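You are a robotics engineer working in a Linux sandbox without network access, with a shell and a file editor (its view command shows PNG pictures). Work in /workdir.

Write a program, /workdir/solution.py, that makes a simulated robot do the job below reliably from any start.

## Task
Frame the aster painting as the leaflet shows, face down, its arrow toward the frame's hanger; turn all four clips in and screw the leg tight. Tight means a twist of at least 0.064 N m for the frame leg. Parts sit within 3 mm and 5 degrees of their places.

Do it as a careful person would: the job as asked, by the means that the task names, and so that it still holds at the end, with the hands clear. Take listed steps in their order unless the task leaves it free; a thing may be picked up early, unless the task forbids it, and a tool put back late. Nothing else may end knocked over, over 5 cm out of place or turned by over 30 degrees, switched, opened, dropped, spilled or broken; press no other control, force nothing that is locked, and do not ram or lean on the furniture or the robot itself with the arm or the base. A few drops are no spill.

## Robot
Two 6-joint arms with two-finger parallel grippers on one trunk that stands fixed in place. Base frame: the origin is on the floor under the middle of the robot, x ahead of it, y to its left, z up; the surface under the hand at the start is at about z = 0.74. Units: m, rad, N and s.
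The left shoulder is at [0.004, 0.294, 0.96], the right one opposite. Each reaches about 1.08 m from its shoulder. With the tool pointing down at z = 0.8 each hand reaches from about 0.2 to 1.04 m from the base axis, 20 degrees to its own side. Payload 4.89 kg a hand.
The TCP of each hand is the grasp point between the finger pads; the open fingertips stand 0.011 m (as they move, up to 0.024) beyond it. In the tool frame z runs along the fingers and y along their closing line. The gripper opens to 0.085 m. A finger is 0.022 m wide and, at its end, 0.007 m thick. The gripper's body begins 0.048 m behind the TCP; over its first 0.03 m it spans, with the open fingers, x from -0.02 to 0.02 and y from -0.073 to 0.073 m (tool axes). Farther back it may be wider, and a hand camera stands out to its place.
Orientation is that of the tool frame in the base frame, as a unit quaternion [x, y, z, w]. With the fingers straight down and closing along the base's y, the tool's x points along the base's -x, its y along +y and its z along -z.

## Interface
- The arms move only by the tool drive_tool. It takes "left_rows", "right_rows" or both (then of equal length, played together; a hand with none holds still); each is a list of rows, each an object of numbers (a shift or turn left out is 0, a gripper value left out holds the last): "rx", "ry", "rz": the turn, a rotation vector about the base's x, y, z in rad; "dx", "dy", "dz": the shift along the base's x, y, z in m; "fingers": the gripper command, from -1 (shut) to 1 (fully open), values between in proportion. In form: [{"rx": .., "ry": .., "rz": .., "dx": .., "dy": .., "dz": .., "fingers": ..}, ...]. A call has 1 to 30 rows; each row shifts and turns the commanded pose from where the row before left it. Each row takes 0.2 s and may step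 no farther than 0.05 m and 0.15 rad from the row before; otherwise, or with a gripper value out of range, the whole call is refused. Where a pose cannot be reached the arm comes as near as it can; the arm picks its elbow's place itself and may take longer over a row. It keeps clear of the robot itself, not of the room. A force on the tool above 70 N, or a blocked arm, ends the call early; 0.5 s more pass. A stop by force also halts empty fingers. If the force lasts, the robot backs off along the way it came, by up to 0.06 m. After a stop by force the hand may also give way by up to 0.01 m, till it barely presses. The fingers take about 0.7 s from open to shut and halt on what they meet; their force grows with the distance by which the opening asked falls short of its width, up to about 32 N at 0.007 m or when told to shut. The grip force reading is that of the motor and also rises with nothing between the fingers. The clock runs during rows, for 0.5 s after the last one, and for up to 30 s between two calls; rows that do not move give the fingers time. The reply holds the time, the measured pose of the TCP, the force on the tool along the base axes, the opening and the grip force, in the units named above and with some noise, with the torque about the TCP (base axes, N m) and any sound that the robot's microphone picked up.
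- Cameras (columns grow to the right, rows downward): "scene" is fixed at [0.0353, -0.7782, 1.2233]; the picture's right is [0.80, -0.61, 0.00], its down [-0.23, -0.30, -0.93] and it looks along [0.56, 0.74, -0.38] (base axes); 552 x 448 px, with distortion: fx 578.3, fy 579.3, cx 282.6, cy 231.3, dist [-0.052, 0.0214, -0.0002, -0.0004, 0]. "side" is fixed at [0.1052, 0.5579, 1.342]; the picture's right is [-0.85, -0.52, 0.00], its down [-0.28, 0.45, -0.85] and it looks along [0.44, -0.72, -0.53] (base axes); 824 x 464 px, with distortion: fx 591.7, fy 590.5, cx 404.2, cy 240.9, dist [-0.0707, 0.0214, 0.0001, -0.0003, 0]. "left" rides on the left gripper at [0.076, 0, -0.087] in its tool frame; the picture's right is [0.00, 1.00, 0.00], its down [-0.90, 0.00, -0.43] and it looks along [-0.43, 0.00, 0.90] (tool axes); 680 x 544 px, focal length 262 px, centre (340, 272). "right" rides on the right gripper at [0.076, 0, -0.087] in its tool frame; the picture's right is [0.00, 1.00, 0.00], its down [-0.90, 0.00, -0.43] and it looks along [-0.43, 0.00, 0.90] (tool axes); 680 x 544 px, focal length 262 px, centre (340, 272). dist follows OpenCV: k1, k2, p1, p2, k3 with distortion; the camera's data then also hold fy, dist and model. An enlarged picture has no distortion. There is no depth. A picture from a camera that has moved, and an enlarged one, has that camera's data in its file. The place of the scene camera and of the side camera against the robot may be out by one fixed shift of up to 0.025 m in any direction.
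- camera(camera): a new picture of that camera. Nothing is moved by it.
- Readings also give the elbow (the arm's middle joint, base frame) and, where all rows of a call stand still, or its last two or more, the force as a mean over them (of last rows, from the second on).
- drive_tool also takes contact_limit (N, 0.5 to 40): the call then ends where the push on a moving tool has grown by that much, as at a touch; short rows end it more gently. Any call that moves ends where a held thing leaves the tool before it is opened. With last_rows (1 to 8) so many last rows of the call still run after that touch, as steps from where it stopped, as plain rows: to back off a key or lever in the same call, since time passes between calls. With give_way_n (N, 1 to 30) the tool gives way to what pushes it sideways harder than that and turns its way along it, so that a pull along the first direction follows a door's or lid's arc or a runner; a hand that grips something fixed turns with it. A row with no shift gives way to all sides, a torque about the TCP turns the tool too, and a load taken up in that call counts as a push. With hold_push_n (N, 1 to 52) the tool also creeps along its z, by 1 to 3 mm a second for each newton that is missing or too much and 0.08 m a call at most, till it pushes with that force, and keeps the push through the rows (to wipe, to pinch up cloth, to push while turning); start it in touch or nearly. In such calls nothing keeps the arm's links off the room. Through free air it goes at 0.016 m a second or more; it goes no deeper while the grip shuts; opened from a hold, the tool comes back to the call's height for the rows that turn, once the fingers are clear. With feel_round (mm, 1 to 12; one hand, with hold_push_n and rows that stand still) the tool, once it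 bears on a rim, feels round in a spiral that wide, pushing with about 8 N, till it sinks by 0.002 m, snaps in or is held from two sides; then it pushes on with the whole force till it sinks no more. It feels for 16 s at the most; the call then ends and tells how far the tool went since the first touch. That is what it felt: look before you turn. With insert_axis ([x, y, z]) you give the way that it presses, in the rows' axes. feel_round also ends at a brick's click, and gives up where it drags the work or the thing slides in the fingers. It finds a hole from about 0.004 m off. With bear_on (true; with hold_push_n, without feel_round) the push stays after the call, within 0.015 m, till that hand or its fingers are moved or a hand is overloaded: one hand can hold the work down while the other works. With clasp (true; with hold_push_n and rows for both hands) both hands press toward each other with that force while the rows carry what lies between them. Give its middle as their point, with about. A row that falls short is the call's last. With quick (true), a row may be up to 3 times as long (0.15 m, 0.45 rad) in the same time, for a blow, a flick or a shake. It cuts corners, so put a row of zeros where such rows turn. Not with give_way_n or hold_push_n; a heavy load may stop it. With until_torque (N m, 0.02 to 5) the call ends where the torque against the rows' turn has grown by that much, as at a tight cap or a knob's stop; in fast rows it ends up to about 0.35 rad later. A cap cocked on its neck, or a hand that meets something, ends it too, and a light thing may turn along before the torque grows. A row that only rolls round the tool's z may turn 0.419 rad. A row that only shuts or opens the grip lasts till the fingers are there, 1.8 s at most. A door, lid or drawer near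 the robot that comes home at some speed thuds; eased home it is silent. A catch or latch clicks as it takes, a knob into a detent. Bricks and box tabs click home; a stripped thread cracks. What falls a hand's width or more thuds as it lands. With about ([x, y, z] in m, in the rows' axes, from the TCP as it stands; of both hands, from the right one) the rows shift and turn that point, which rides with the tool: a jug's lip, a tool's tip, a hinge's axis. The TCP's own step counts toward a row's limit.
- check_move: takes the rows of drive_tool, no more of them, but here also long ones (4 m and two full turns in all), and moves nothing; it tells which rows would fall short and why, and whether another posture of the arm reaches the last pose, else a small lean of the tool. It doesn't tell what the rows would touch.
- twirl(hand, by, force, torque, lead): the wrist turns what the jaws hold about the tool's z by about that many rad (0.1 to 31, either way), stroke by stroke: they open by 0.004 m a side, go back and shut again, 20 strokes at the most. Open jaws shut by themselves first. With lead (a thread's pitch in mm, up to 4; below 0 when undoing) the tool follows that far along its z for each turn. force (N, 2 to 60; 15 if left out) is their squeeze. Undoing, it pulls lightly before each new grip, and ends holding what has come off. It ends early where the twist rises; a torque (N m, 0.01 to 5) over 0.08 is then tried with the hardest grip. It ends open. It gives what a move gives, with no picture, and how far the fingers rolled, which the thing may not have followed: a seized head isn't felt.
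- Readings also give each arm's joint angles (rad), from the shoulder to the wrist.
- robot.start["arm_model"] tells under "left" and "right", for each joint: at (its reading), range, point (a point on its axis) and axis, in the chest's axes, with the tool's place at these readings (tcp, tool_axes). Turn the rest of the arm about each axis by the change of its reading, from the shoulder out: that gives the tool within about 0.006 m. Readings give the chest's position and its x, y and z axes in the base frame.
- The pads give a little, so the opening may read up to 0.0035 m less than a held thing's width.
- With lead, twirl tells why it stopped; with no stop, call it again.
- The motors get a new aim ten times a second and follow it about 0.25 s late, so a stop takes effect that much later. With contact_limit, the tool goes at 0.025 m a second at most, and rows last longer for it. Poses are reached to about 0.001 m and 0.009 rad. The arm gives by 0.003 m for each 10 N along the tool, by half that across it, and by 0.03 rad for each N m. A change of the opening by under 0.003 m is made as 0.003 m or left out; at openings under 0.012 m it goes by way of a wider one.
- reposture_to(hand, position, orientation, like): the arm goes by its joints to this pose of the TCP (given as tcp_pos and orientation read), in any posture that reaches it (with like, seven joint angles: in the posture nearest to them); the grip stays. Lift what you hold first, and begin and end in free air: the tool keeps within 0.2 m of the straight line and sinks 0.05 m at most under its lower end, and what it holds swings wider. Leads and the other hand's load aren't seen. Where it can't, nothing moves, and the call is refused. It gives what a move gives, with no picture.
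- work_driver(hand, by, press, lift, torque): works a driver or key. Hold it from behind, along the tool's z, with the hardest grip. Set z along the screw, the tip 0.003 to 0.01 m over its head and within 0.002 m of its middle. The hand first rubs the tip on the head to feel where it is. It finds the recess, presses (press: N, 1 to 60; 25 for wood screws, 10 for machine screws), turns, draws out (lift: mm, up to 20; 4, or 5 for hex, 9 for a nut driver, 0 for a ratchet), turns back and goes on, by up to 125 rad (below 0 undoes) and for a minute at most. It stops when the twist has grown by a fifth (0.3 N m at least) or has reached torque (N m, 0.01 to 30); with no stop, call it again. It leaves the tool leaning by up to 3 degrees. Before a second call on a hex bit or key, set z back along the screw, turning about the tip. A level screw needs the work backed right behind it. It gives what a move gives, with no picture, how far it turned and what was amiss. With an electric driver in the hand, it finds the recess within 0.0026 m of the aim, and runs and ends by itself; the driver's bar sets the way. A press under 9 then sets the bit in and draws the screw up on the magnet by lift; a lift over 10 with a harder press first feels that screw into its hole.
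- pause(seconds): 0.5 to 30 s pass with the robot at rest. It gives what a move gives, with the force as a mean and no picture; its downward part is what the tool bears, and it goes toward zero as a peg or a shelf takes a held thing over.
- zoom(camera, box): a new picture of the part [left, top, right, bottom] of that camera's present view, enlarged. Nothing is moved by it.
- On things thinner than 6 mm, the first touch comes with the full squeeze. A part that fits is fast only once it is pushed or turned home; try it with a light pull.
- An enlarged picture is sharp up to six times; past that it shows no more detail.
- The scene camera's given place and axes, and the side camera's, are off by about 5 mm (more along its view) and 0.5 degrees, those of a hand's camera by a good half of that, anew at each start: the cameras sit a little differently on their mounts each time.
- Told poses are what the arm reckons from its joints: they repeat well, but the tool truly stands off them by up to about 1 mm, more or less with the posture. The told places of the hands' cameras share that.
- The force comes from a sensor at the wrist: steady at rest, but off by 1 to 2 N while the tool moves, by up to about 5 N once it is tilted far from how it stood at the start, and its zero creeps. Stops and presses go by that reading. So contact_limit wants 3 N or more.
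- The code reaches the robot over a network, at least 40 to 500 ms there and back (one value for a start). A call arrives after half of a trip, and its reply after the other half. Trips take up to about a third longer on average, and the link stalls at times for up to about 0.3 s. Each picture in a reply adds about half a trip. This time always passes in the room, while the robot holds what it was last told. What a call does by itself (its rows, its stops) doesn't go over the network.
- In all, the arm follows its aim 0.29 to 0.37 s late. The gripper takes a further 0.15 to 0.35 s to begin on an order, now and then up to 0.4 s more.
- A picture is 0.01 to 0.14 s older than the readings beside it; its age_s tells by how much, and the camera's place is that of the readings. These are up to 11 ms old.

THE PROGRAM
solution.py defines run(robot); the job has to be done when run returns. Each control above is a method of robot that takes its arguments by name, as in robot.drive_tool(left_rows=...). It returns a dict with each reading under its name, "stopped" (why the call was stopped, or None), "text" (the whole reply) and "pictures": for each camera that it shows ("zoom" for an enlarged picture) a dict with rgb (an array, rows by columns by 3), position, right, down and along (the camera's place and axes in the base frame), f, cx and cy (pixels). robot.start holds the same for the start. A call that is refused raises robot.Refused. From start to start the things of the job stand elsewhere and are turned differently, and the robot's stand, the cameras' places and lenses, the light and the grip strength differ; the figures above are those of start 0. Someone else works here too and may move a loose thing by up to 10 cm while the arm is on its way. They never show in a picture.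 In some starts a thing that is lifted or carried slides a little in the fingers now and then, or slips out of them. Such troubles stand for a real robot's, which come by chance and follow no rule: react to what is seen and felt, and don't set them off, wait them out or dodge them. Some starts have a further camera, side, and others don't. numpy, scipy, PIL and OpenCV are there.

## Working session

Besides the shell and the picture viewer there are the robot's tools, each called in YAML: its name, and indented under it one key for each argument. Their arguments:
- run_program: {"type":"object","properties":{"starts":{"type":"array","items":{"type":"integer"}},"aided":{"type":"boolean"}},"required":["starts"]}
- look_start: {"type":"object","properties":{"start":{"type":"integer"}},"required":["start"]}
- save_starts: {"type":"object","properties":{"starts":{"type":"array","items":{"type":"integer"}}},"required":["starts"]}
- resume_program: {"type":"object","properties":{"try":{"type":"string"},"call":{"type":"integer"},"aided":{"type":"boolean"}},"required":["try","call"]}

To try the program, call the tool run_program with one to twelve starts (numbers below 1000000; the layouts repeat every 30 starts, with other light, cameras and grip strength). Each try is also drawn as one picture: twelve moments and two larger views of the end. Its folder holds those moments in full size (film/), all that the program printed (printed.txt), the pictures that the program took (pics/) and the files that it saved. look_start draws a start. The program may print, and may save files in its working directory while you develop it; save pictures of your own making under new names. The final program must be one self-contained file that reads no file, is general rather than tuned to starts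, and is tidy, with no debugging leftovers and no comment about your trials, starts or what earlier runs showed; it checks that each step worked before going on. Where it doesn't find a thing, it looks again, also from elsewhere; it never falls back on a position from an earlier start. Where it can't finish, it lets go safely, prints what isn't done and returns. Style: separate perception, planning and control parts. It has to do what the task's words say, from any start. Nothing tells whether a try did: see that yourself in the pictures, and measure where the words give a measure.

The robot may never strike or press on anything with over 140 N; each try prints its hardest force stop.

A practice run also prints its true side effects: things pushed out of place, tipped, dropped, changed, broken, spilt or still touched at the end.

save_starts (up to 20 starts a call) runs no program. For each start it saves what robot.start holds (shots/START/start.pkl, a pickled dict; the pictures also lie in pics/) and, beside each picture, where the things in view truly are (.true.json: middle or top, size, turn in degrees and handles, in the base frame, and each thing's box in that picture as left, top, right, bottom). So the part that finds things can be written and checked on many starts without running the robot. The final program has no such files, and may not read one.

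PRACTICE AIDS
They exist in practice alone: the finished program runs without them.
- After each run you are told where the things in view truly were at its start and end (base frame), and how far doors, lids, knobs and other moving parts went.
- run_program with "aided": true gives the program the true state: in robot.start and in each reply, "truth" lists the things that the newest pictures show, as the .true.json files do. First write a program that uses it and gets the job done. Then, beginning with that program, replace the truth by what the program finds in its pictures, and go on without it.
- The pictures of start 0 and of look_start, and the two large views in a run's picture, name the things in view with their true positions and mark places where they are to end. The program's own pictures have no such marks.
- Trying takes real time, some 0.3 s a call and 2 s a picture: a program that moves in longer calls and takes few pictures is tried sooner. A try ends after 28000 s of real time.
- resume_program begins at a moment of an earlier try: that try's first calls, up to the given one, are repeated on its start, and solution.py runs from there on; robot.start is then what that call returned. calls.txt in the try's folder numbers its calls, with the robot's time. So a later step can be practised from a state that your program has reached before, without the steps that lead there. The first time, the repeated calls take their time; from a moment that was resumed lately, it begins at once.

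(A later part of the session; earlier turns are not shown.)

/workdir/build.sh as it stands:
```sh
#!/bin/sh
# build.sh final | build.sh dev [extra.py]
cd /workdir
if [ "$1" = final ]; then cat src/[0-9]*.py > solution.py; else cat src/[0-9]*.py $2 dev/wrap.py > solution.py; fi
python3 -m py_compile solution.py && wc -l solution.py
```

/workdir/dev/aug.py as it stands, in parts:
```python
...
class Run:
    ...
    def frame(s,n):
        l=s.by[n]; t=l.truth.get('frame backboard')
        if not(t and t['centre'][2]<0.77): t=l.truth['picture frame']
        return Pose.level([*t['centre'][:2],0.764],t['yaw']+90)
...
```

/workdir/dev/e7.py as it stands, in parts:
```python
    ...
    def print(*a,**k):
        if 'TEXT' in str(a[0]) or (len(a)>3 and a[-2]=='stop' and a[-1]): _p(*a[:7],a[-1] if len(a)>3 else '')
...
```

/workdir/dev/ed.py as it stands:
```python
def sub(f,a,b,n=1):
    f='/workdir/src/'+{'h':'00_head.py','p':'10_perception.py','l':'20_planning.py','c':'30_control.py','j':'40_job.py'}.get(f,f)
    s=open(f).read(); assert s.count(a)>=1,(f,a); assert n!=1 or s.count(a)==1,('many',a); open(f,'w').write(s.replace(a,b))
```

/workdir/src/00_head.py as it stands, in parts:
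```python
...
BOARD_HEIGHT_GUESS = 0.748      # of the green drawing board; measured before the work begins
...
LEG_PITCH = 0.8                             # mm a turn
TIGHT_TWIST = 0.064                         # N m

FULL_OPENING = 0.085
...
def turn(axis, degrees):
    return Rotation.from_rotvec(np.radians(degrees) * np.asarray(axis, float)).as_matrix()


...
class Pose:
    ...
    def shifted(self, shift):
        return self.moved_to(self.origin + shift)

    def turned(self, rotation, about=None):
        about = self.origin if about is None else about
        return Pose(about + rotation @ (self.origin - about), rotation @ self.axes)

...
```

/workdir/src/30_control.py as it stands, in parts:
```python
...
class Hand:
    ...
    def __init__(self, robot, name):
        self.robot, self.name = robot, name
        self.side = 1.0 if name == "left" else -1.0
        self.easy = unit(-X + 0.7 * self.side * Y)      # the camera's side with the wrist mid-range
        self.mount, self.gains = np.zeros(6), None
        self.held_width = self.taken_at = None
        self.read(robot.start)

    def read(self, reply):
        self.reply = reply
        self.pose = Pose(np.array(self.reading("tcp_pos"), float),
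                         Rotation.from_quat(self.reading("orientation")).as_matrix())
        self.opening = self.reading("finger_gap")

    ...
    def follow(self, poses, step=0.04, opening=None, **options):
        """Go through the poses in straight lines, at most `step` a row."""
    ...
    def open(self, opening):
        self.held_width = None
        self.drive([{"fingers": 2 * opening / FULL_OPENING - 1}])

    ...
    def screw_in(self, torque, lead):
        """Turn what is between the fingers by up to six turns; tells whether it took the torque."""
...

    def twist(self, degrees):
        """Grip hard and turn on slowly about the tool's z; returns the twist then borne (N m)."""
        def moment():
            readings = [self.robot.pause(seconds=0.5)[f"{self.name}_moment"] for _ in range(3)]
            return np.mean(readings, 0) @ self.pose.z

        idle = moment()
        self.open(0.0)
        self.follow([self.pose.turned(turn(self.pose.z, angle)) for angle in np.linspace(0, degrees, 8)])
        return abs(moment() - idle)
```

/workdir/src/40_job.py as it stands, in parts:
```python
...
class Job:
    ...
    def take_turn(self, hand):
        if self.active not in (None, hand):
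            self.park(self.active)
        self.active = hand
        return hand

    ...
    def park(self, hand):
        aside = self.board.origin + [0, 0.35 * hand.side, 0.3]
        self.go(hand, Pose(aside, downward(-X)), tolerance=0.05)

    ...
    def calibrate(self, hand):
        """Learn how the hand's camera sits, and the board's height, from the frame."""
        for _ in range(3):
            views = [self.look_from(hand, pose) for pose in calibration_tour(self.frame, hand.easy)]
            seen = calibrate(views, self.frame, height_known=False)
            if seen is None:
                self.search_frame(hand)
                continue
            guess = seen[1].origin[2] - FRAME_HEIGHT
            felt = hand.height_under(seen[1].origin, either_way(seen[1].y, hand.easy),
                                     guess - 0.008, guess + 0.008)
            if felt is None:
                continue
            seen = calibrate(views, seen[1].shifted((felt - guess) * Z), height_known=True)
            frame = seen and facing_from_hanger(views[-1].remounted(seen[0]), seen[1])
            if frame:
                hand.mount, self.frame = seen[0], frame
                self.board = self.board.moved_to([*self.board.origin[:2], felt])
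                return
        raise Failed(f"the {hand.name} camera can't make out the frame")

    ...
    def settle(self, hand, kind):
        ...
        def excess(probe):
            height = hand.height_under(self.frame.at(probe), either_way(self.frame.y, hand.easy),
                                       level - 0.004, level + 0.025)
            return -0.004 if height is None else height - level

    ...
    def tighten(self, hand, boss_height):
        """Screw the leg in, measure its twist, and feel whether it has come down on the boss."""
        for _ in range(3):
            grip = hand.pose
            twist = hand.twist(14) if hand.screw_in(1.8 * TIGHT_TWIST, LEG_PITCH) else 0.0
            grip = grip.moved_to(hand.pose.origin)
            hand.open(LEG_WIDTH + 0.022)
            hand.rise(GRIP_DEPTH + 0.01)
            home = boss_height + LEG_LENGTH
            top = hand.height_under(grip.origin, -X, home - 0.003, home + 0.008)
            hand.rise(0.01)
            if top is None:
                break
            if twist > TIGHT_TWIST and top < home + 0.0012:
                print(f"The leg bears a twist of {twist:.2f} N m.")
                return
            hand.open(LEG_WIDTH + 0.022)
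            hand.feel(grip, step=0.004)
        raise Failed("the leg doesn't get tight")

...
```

```bash
cd /workdir; grep -n "lay_in" runs/024_start208/log.txt | awk -F: '$1>0' | tail -1 >/dev/null; awk '/^1[5-9][0-9] /{p=1} /^20[0-9] /{p=0} p' runs/024_start208/log.txt | sed -E 's/ M\[[^]]*\]//; s/stopped in row.*changed.*/TOUCH/; s/lay_in>//; s/<genexpr>>//' | grep -v -E "clip|leaflet|drawing" | cut -c1-210 | tail -62
```

```text
161 settle>view_frame>see_frame>go_over drive r t368 p[449.6 -34.6 896.8] F[-0.2, 0.5, -0.5] gap 85.3/0 q7 -1.0
162 settle>view_frame>see_frame camer
      T acrylic pane [0.45, -0.081, 0.755] -90.0 0
      T window mount [0.452, -0.08, 0.757] -90.0 0
      T aster painting [0.451, -0.081, 0.759] -90.0 0
      T picture frame [0.451, -0.081, 0.757] -90.0 0
    = fit_wooden_top P([449.5 -81.4 764.4] x[ 1.    -0.005  0.   ] z[0. 0. 1.])
163 settle>excess drive r t371 p[485.8 -23.9 809.7] F[-0.8, 0.1, -0.3] gap 0.0/22 q7 -1.1
164 settle>excess drive r t376 p[486.2 -23.7 783.6] F[0.0, 0.4, 0.4] gap 0.0/18 q7 -1.0 || TOUCH
165 settle>excess drive r t377 p[486.  -23.8 783.6] F[-0.8, -0.2, 0.4] gap 0.0/18 q7 -1.1 || TOUCH
    = height 0.7599
166 settle>excess drive r t379 p[ 412.6 -139.7  809.3] F[-0.1, 0.3, 0.2] gap 0.0/23 q7 -1.2
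167 settle>excess drive r t384 p[ 413.3 -139.7  783.5] F[0.0, 0.7, 0.5] gap 0.0/18 q7 -1.2 || TOUCH
168 settle>excess drive r t385 p[ 413.3 -139.6  783.5] F[0.0, 0.7, 0.7] gap 0.0/18 q7 -1.2 || TOUCH
    = height 0.7598
169 check_face>view_frame>see_frame>go_over drive r t388 p[450.3 -35.7 896.9] F[-0.3, 0.7, 0.0] gap 85.3/0 q7 -1.0
170 check_face>view_frame>see_frame camer
    = fit_wooden_top P([449.5 -81.8 764.4] x[ 1.    -0.004  0.   ] z[0. 0. 1.])
    = read_face [painting, P([449.5 -81.8 760.4] x[ 1.    -0.004  0.   ] z[0. 0. 1.])]
171 take_standing>hand_for>take_turn>park drive r t392 p[ 420.5 -431.6 1049. ] F[0.1, 0.5, 0.0] gap 85.3/0 q7 -0.4
    = fit_wooden_top P([450.7 -80.4 764.4] x[ 1.    -0.002  0.   ] z[0. 0. 1.])
174 take_standing>measure_stand drive l t400 p[344.3  79.5 933.9] F[0.9, 0.5, -0.3] gap 85.3/0 q7 -1.0
175 take_standing>measure_stand camer
    = fit_wooden_top P([344.8 155.  760.4] x[1.    0.001 0.   ] z[0. 0. 1.])
176 take_standing>inspect drive l t404 p[331.4 155.1 953.3] F[-0.6, 0.1, -0.3] gap 85.3/0 q7 0.4
177 take_standing>inspect camer
    = fit_standing P([341.5 155.  799.3] x[-0.063 -0.     0.998] z[-0.998 -0.001 -0.063])
    = read_face [backboard, P([341.5 155.  799.3] x[-0.063 -0.     0.998] z[-0.998 -0.001 -0.063])]
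178 take_standing>pick drive l t409 p[344.3 129.9 882.4] F[0.6, 0.6, 0.2] gap 25.5/0 q7 -1.1
179 take_standing>pick drive l t412 p[345.4 130.  841.7] F[0.7, 0.9, 0.2] gap 25.5/0 q7 -1.1
180 take_standing>pick drive l t413 p[345.3 130.  841.7] F[0.2, 0.4, 0.3] gap 2.9/23 q7 -1.1
181 take_standing>pick drive l t415 p[344.7 130.  862. ] F[-0.7, 0.4, -1.2] gap 2.9/23 q7 -1.1
182 lay_down>stand_in_frame>see_frame>go_over>carry drive l t419 p[ 464.1 -101.8  891.9] F[-0.3, 0.2, -1.3] gap 2.9/23 q7 -0.3
183 lay_down>stand_in_frame>see_frame camer
      T frame backboard [0.448, -0.083, 0.849] -58.0 90
    = fit_wooden_top P([450.3 -80.5 764.4] x[ 1.    -0.003  0.   ] z[0. 0. 1.])
184 lay_down>stand_in_frame>go_over>carry drive l t421 p[ 464.1 -101.7  891.9] F[-0.3, 0.9, -1.3] gap 2.9/23 q7 -0.3
185 lay_down>stand_in_frame drive l t428 p[ 464.  -101.9  852.9] F[0.2, -0.1, 1.0] gap 2.9/23 q7 -0.3 || TOUCH
186 lay_down>stand_in_frame drive l t429 p[ 463.7 -101.4  852.9] F[0.8, 0.1, -0.3] gap 2.9/23 q7 -0.3 || TOUCH
187 lay_down>stand_in_frame drive l t430 p[ 463.4 -101.3  853.6] F[-0.3, -0.1, -1.8] gap 2.9/23 q7 -0.3
188 lay_down>stand_in_frame>frame_is_there camer
      T frame backboard [0.447, -0.082, 0.811] -58.0 90
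    = fit_wooden_top P([450.1 -80.6 764.4] x[ 1.    -0.002  0.   ] z[0. 0. 1.])
189 lay_down>stand_in_frame drive l t434 p[ 450.2 -105.5  854.2] F[-0.3, 0.2, -1.0] gap 2.9/23 q7 -0.8
190 lay_down>stand_in_frame drive l t436 p[ 450.2 -108.1  854.7] F[-0.5, 2.3, -0.1] gap 2.9/23 q7 -0.8
191 lay_down>stand_in_frame>frame_is_there camer
      T frame backboard [0.447, -0.083, 0.813] -90.0 90
    = fit_wooden_top P([450.7 -80.4 764.4] x[ 1.    -0.002  0.   ] z[0. 0. 1.])
192 lay_down drive l t439 p[ 446.8 -108.3  842.2] F[0.0, 2.3, 0.1] gap 2.9/23 q7 -1.0
193 lay_down drive l t441 p[ 446.9 -108.2  842.2] F[-0.1, 1.5, 0.2] gap 20.0/0 q7 -1.0
194 lay_down drive l t446 p[ 512.6 -106.8  795.9] F[-1.0, 1.0, -0.3] gap 20.0/0 q7 -1.1
195 lay_down drive l t448 p[ 512.4 -106.8  836.6] F[0.2, 1.3, -0.2] gap 20.0/0 q7 -1.1
196 settle>view_frame>see_frame>go_over drive l t450 p[ 451.1 -126.5  897.6] F[0.4, -0.1, 0.1] gap 85.3/0 q7 -0.8
197 settle>view_frame>see_frame camer
      T acrylic pane [0.45, -0.082, 0.755] -90.0 0
      T window mount [0.451, -0.082, 0.757] -90.0 0
      T aster painting [0.451, -0.083, 0.759] -91.0 0
      T frame backboard [0.45, -0.083, 0.764] -90.0 0
      T picture frame [0.451, -0.082, 0.757] -90.0 0
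    = fit_wooden_top P([450.5 -82.1 764.4] x[ 1.    -0.004  0.   ] z[0. 0. 1.])
198 settle>excess drive l t454 p[486.6 -23.6 811.6] F[-0.2, 0.3, -0.4] gap 0.0/23 q7 -1.0
199 settle>excess drive l t459 p[487.  -23.8 785.8] F[-0.1, 0.5, 1.0] gap 0.0/18 q7 -1.0 || TOUCH
```

```bash
cd /workdir; awk '/^199 /{p=1} /^225 /{p=0} p' runs/024_start208/log.txt | sed -E 's/ M\[[^]]*\]//; s/stopped in row.*changed.*/TOUCH/; s/lay_in>//; s/<genexpr>>//' | grep -v -E "clip|leaflet|drawing" | cut -c1-210 | head -42; grep -h "= height" runs/019_start1{05,08,13,14}/log.txt runs/024*/log.txt | awk '{printf "%s ", $3} NR%11==0{print ""}'
```

```text
199 settle>excess drive l t459 p[487.  -23.8 785.8] F[-0.1, 0.5, 1.0] gap 0.0/18 q7 -1.0 || TOUCH
200 settle>excess drive l t460 p[487.  -23.8 785.8] F[-0.5, 0.9, 1.4] gap 0.0/18 q7 -1.0 || TOUCH
    = height 0.7621
201 settle>excess drive l t462 p[ 413.7 -139.8  812.2] F[0.3, -0.4, -0.4] gap 0.0/22 q7 -0.8
202 settle>excess drive l t467 p[ 414.  -139.7  785.8] F[0.2, -0.5, 1.4] gap 0.0/18 q7 -0.8 || TOUCH
203 settle>excess drive l t468 p[ 414.  -139.7  785.8] F[0.0, -0.3, 1.7] gap 0.0/18 q7 -0.8 || TOUCH
    = height 0.7621
204 settle>excess drive l t470 p[ 485.5 -139.7  812. ] F[-0.4, 0.3, 0.6] gap 0.0/22 q7 -0.8
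205 settle>excess drive l t476 p[ 486.2 -140.6  785.6] F[0.2, 0.9, 0.4] gap 0.0/17 q7 -0.9 || TOUCH
206 settle>excess drive l t477 p[ 486.3 -140.6  785.6] F[0.4, 0.6, 0.7] gap 0.0/18 q7 -0.8 || TOUCH
    = height 0.7619
207 settle>excess drive l t479 p[414.5 -23.4 812. ] F[0.3, 0.6, -0.2] gap 0.0/22 q7 -0.9
208 settle>excess drive l t484 p[414.8 -23.6 785.9] F[-0.1, 0.7, 0.5] gap 0.0/18 q7 -0.9 || TOUCH
209 settle>excess drive l t486 p[414.8 -23.6 785.9] F[0.4, 0.4, 1.0] gap 0.0/18 q7 -0.9 || TOUCH
    = height 0.7622
210 settle>view_frame>see_frame>go_over drive l t488 p[ 450.3 -128.3  897.1] F[-0.2, 0.9, 0.0] gap 85.3/0 q7 -0.8
211 settle>view_frame>see_frame camer
    = fit_wooden_top P([450.3 -81.7 764.4] x[ 1.    -0.004  0.   ] z[0. 0. 1.])
212 settle>excess drive l t492 p[486.7 -23.5 812.5] F[-0.5, 0.2, 0.4] gap 0.0/16 q7 -1.0
213 settle>excess drive l t497 p[486.7 -23.9 785.8] F[-0.4, 0.2, 1.0] gap 0.0/18 q7 -1.0 || TOUCH
214 settle>excess drive l t498 p[486.7 -23.9 785.8] F[-0.3, 0.8, 1.1] gap 0.0/18 q7 -1.0 || TOUCH
    = height 0.7621
215 settle>excess drive l t500 p[ 414.6 -139.1  812.1] F[-0.2, -0.3, 0.3] gap 0.0/15 q7 -0.8
216 settle>excess drive l t505 p[ 414.6 -139.2  785.7] F[0.5, -0.4, 0.9] gap 0.0/18 q7 -0.8 || TOUCH
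217 settle>excess drive l t506 p[ 414.6 -139.2  785.7] F[0.3, -0.2, 1.1] gap 0.0/18 q7 -0.8 || TOUCH
    = height 0.7620
218 settle>excess drive l t508 p[ 485.6 -139.8  811.8] F[0.1, 0.2, 0.3] gap 0.0/16 q7 -0.8
219 settle>excess drive l t513 p[ 486.2 -140.3  785.4] F[-0.3, 1.2, 2.9] gap 0.0/18 q7 -0.8
    = height None
220 settle>excess drive l t516 p[414.4 -22.5 811.1] F[-0.8, 1.2, -0.4] gap 0.0/16 q7 -0.9
221 settle>excess drive l t520 p[414.5 -24.2 785.6] F[-0.4, 0.7, 1.1] gap 0.0/18 q7 -0.9 || TOUCH
222 settle>excess drive l t522 p[414.5 -24.2 785.6] F[-0.1, 0.6, 0.7] gap 0.0/18 q7 -0.9 || TOUCH
    = height 0.7619
223 survey>take_turn>park drive l t526 p[ 421.3  267.  1048.9] F[-0.2, -0.1, -0.3] gap 0.0/15 q7 0.0
224 survey drive r t528 p[ 337.7 -321.9  971.7] F[0.4, -0.1, -0.7] gap 85.3/0 q7 -0.1
0.7482 0.7481 0.7560 0.7561 0.7579 0.7581 0.7597 0.7598 0.7628 0.7627 0.8309 
0.7482 0.7482 0.7562 0.7562 0.7575 0.7577 0.7599 0.7600 0.7624 0.7624 0.8309 
0.7483 0.7478 0.7557 0.7559 0.7580 0.7578 0.7593 0.7593 0.7626 0.7626 0.8308 
0.7475 0.7480 0.7560 0.7560 0.7573 0.7573 0.7595 0.7598 0.7624 0.7624 0.8309 
0.7483 0.7475 0.7554 0.7556 0.7582 0.7579 0.7592 0.7591 0.7627 0.7629 0.8302 
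0.7475 0.7484 0.7580 0.7561 0.7563 0.7562 0.7565 0.7561 0.7564 0.7575 0.7575 
0.7599 0.7598 0.7621 0.7621 0.7619 0.7622 0.7621 0.7620 None 0.7619 0.7481 
0.7482 0.7560 0.7561 0.7581 0.7579 0.7599 0.7599 0.7626 0.7627 0.8312 0.7481 
0.7484 0.7562 0.7561 0.7578 0.7579 0.7601 0.7601 0.7626 0.7625 0.8311 
```

```bash
cd /workdir/dev; python3 - <<'E'
from ed import sub
sub('j','''        if self.active not in (None, hand):
            self.park(self.active)
        self.active = hand
''','''        """Hand the work over; each arm reckons heights a little differently."""
        if self.active not in (None, hand):
            self.park(self.active)
        self.active = hand
        lift = (hand.board_height - self.board.origin[2]) * Z
        self.board, self.frame = self.board.shifted(lift), self.frame.shifted(lift)
''')
sub('j','''                hand.mount, self.frame = seen[0], frame
''','''                hand.mount, hand.board_height, self.frame = seen[0], felt, frame
''')
sub('c','''        self.mount, self.gains = np.zeros(6), None
''','''        self.mount, self.gains = np.zeros(6), None      # of its camera
        self.board_height = BOARD_HEIGHT_GUESS          # as this arm feels it
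''')
sub('j','level - 0.004, level + 0.025)','level - 0.006, level + 0.025)')
sub('j','return -0.004 if height is None','return -0.006 if height is None')
E
cd ..; for s in 210 205 211; do grep -E "twirl|tighten drive" runs/024_start$s/log.txt | head -5 | cut -c1-230; done; grep -c . runs/023_start208/calls.txt; tail -62 runs/023_start208/calls.txt | awk '{printf "%s:%s ", $2, substr($4,1,2)}'
```

```text
243 fit_leg>tighten twirl r t668 p[526.5 -79.3 825.9] F[-0.4, -0.3, -0.1] M[0.05, -0.05, 0.01] gap 22.8/0 q7 0.4 || fingers rolled: 12.566 | strokes: 6
244 fit_leg>tighten twirl r t705 p[525.9 -80.  826. ] F[-0.5, -0.3, -0.1] M[0.03, -0.07, 0.01] gap 22.8/0 q7 -0.5 || fingers rolled: 6.248 | strokes: 5 | stopped: the twist at the wrist rose to the torque asked for
248 fit_leg>tighten drive r t711 p[525.9 -80.  826.1] F[-0.6, 0.0, -0.1] M[-0.01, -0.07, 0.01] gap 14.7/23 q7 -0.5
249 fit_leg>tighten drive r t714 p[525.5 -80.1 826.1] F[-1.0, -0.4, -0.4] M[0.0, -0.03, 0.13] gap 14.7/24 q7 -0.2
253 fit_leg>tighten drive r t720 p[525.5 -80.1 826.1] F[-0.2, -0.2, -0.3] M[0.02, -0.03, 0.0] gap 36.8/0 q7 -0.2
241 fit_leg>tighten twirl r t695 p[423.   13.7 823.3] F[0.3, 0.4, 0.3] M[-0.06, 0.03, -0.02] gap 22.3/0 q7 0.6 || fingers rolled: 12.566 | strokes: 6
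242 fit_leg>tighten twirl r t732 p[423.5  13.8 824.8] F[0.1, 0.3, 0.2] M[-0.04, 0.0, -0.04] gap 22.3/0 q7 -0.2 || fingers rolled: 6.021 | strokes: 5 | stopped: the twist at the wrist rose to the torque asked for
246 fit_leg>tighten drive r t738 p[423.5  13.8 824.8] F[-0.1, 0.1, 0.2] M[0.0, -0.01, -0.02] gap 14.8/41 q7 -0.2
247 fit_leg>tighten drive r t742 p[423.8  13.8 825. ] F[1.3, -0.3, 0.9] M[0.05, 0.07, 0.19] gap 14.8/40 q7 0.0
251 fit_leg>tighten drive r t748 p[423.7  13.8 825. ] F[0.6, -0.1, 0.6] M[0.01, 0.06, -0.01] gap 37.4/0 q7 0.0
241 fit_leg>tighten twirl r t574 p[473.9 -35.  825.2] F[-0.2, 0.0, -0.3] M[0.0, -0.05, -0.01] gap 22.4/0 q7 0.5 || fingers rolled: 12.566 | strokes: 6
242 fit_leg>tighten twirl r t621 p[473.2 -34.1 827.4] F[-0.3, -0.3, -0.4] M[0.01, -0.05, -0.01] gap 22.4/0 q7 -1.5 || fingers rolled: 6.039 | strokes: 6 | stopped: the twist at the wrist rose to the torque asked for
246 fit_leg>tighten drive r t625 p[473.1 -34.1 827.5] F[-0.4, 0.3, 0.0] M[-0.05, -0.05, -0.08] gap 14.7/39 q7 -1.5
247 fit_leg>tighten drive r t628 p[473.3 -34.  827.5] F[0.3, 0.0, -0.1] M[-0.01, -0.02, 0.15] gap 14.7/38 q7 -1.2
251 fit_leg>tighten drive r t633 p[473.3 -34.  827.5] F[-0.1, -0.3, -0.3] M[0.01, -0.03, -0.02] gap 37.4/0 q7 -1.2
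305
553.6:dr 556.6:dr 556.7:ca 561.8:dr 563.2:dr 565.6:dr 568.0:dr 569.4:dr 619.8:tw 657.4:tw 658.6:pa 659.7:pa 660.8:pa 662.2:dr 664.8:dr 665.9:pa 667.1:pa 668.2:pa 669.8:dr 671.3:dr 673.9:dr 676.4:dr 677.7:dr 678.9:dr 680.5:dr 683.4:dr 695.8:tw 697.0:pa 698.1:pa 699.2:pa 700.6:dr 703.2:dr 704.3:pa 705.4:pa 706.6:pa 708.0:dr 709.3:dr 711.5:dr 714.0:dr 715.3:dr 716.5:dr 718.1:dr 721.1:dr 734.1:tw 735.3:pa 736.4:pa 737.6:pa 738.9:dr 741.5:dr 742.7:pa 743.8:pa 744.9:pa 746.3:dr 747.7:dr 749.9:dr 752.3:dr 753.6:dr 754.8:dr 756.4:dr 759.4:dr 761.1:dr 764.9:dr 
```

```bash
cd /workdir/dev; python3 - <<'E'
from ed import sub
s=open('/workdir/src/30_control.py').read()
i=s.index('    def twist(self, degrees):')
s=s[:i]+'''    def turn_on(self, degrees):
        """Grip and turn on slowly about the tool's z; at a firm stop the fingers slip."""
        self.open(0.0)
        self.follow([self.pose.turned(turn(self.pose.z, angle)) for angle in np.linspace(0, degrees, 8)])

'''
open('/workdir/src/30_control.py','w').write(s)
sub('j','''            twist = hand.twist(14) if hand.screw_in(1.8 * TIGHT_TWIST, LEG_PITCH) else 0.0
''','''            tight = hand.screw_in(LEG_TWIST, LEG_PITCH)
            hand.turn_on(14)
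''')
sub('j','''            if twist > TIGHT_TWIST and top < home + 0.0012:
                print(f"The leg bears a twist of {twist:.2f} N m.")
                return
''','''            if tight and top < home + 0.0012:
                print(f"The leg has taken a twist of {LEG_TWIST} N m.")
                return
''')
sub('j','"""Screw the leg in, measure its twist, and feel','"""Screw the leg in till it takes the twist, and feel')
sub('h','''TIGHT_TWIST = 0.064                         # N m
''','''LEG_TWIST = 0.12                            # N m; well over the 0.064 that counts as tight
''')
E
tail -c 200 ../src/30_control.py | cat -A | tail -4; cd ..; ./build.sh dev
```

```text
urn on slowly about the tool's z; at a firm stop the fingers slip."""$
        self.open(0.0)$
        self.follow([self.pose.turned(turn(self.pose.z, angle)) for angle in np.linspace(0, degrees, 8)])$
$
1423 solution.py
```

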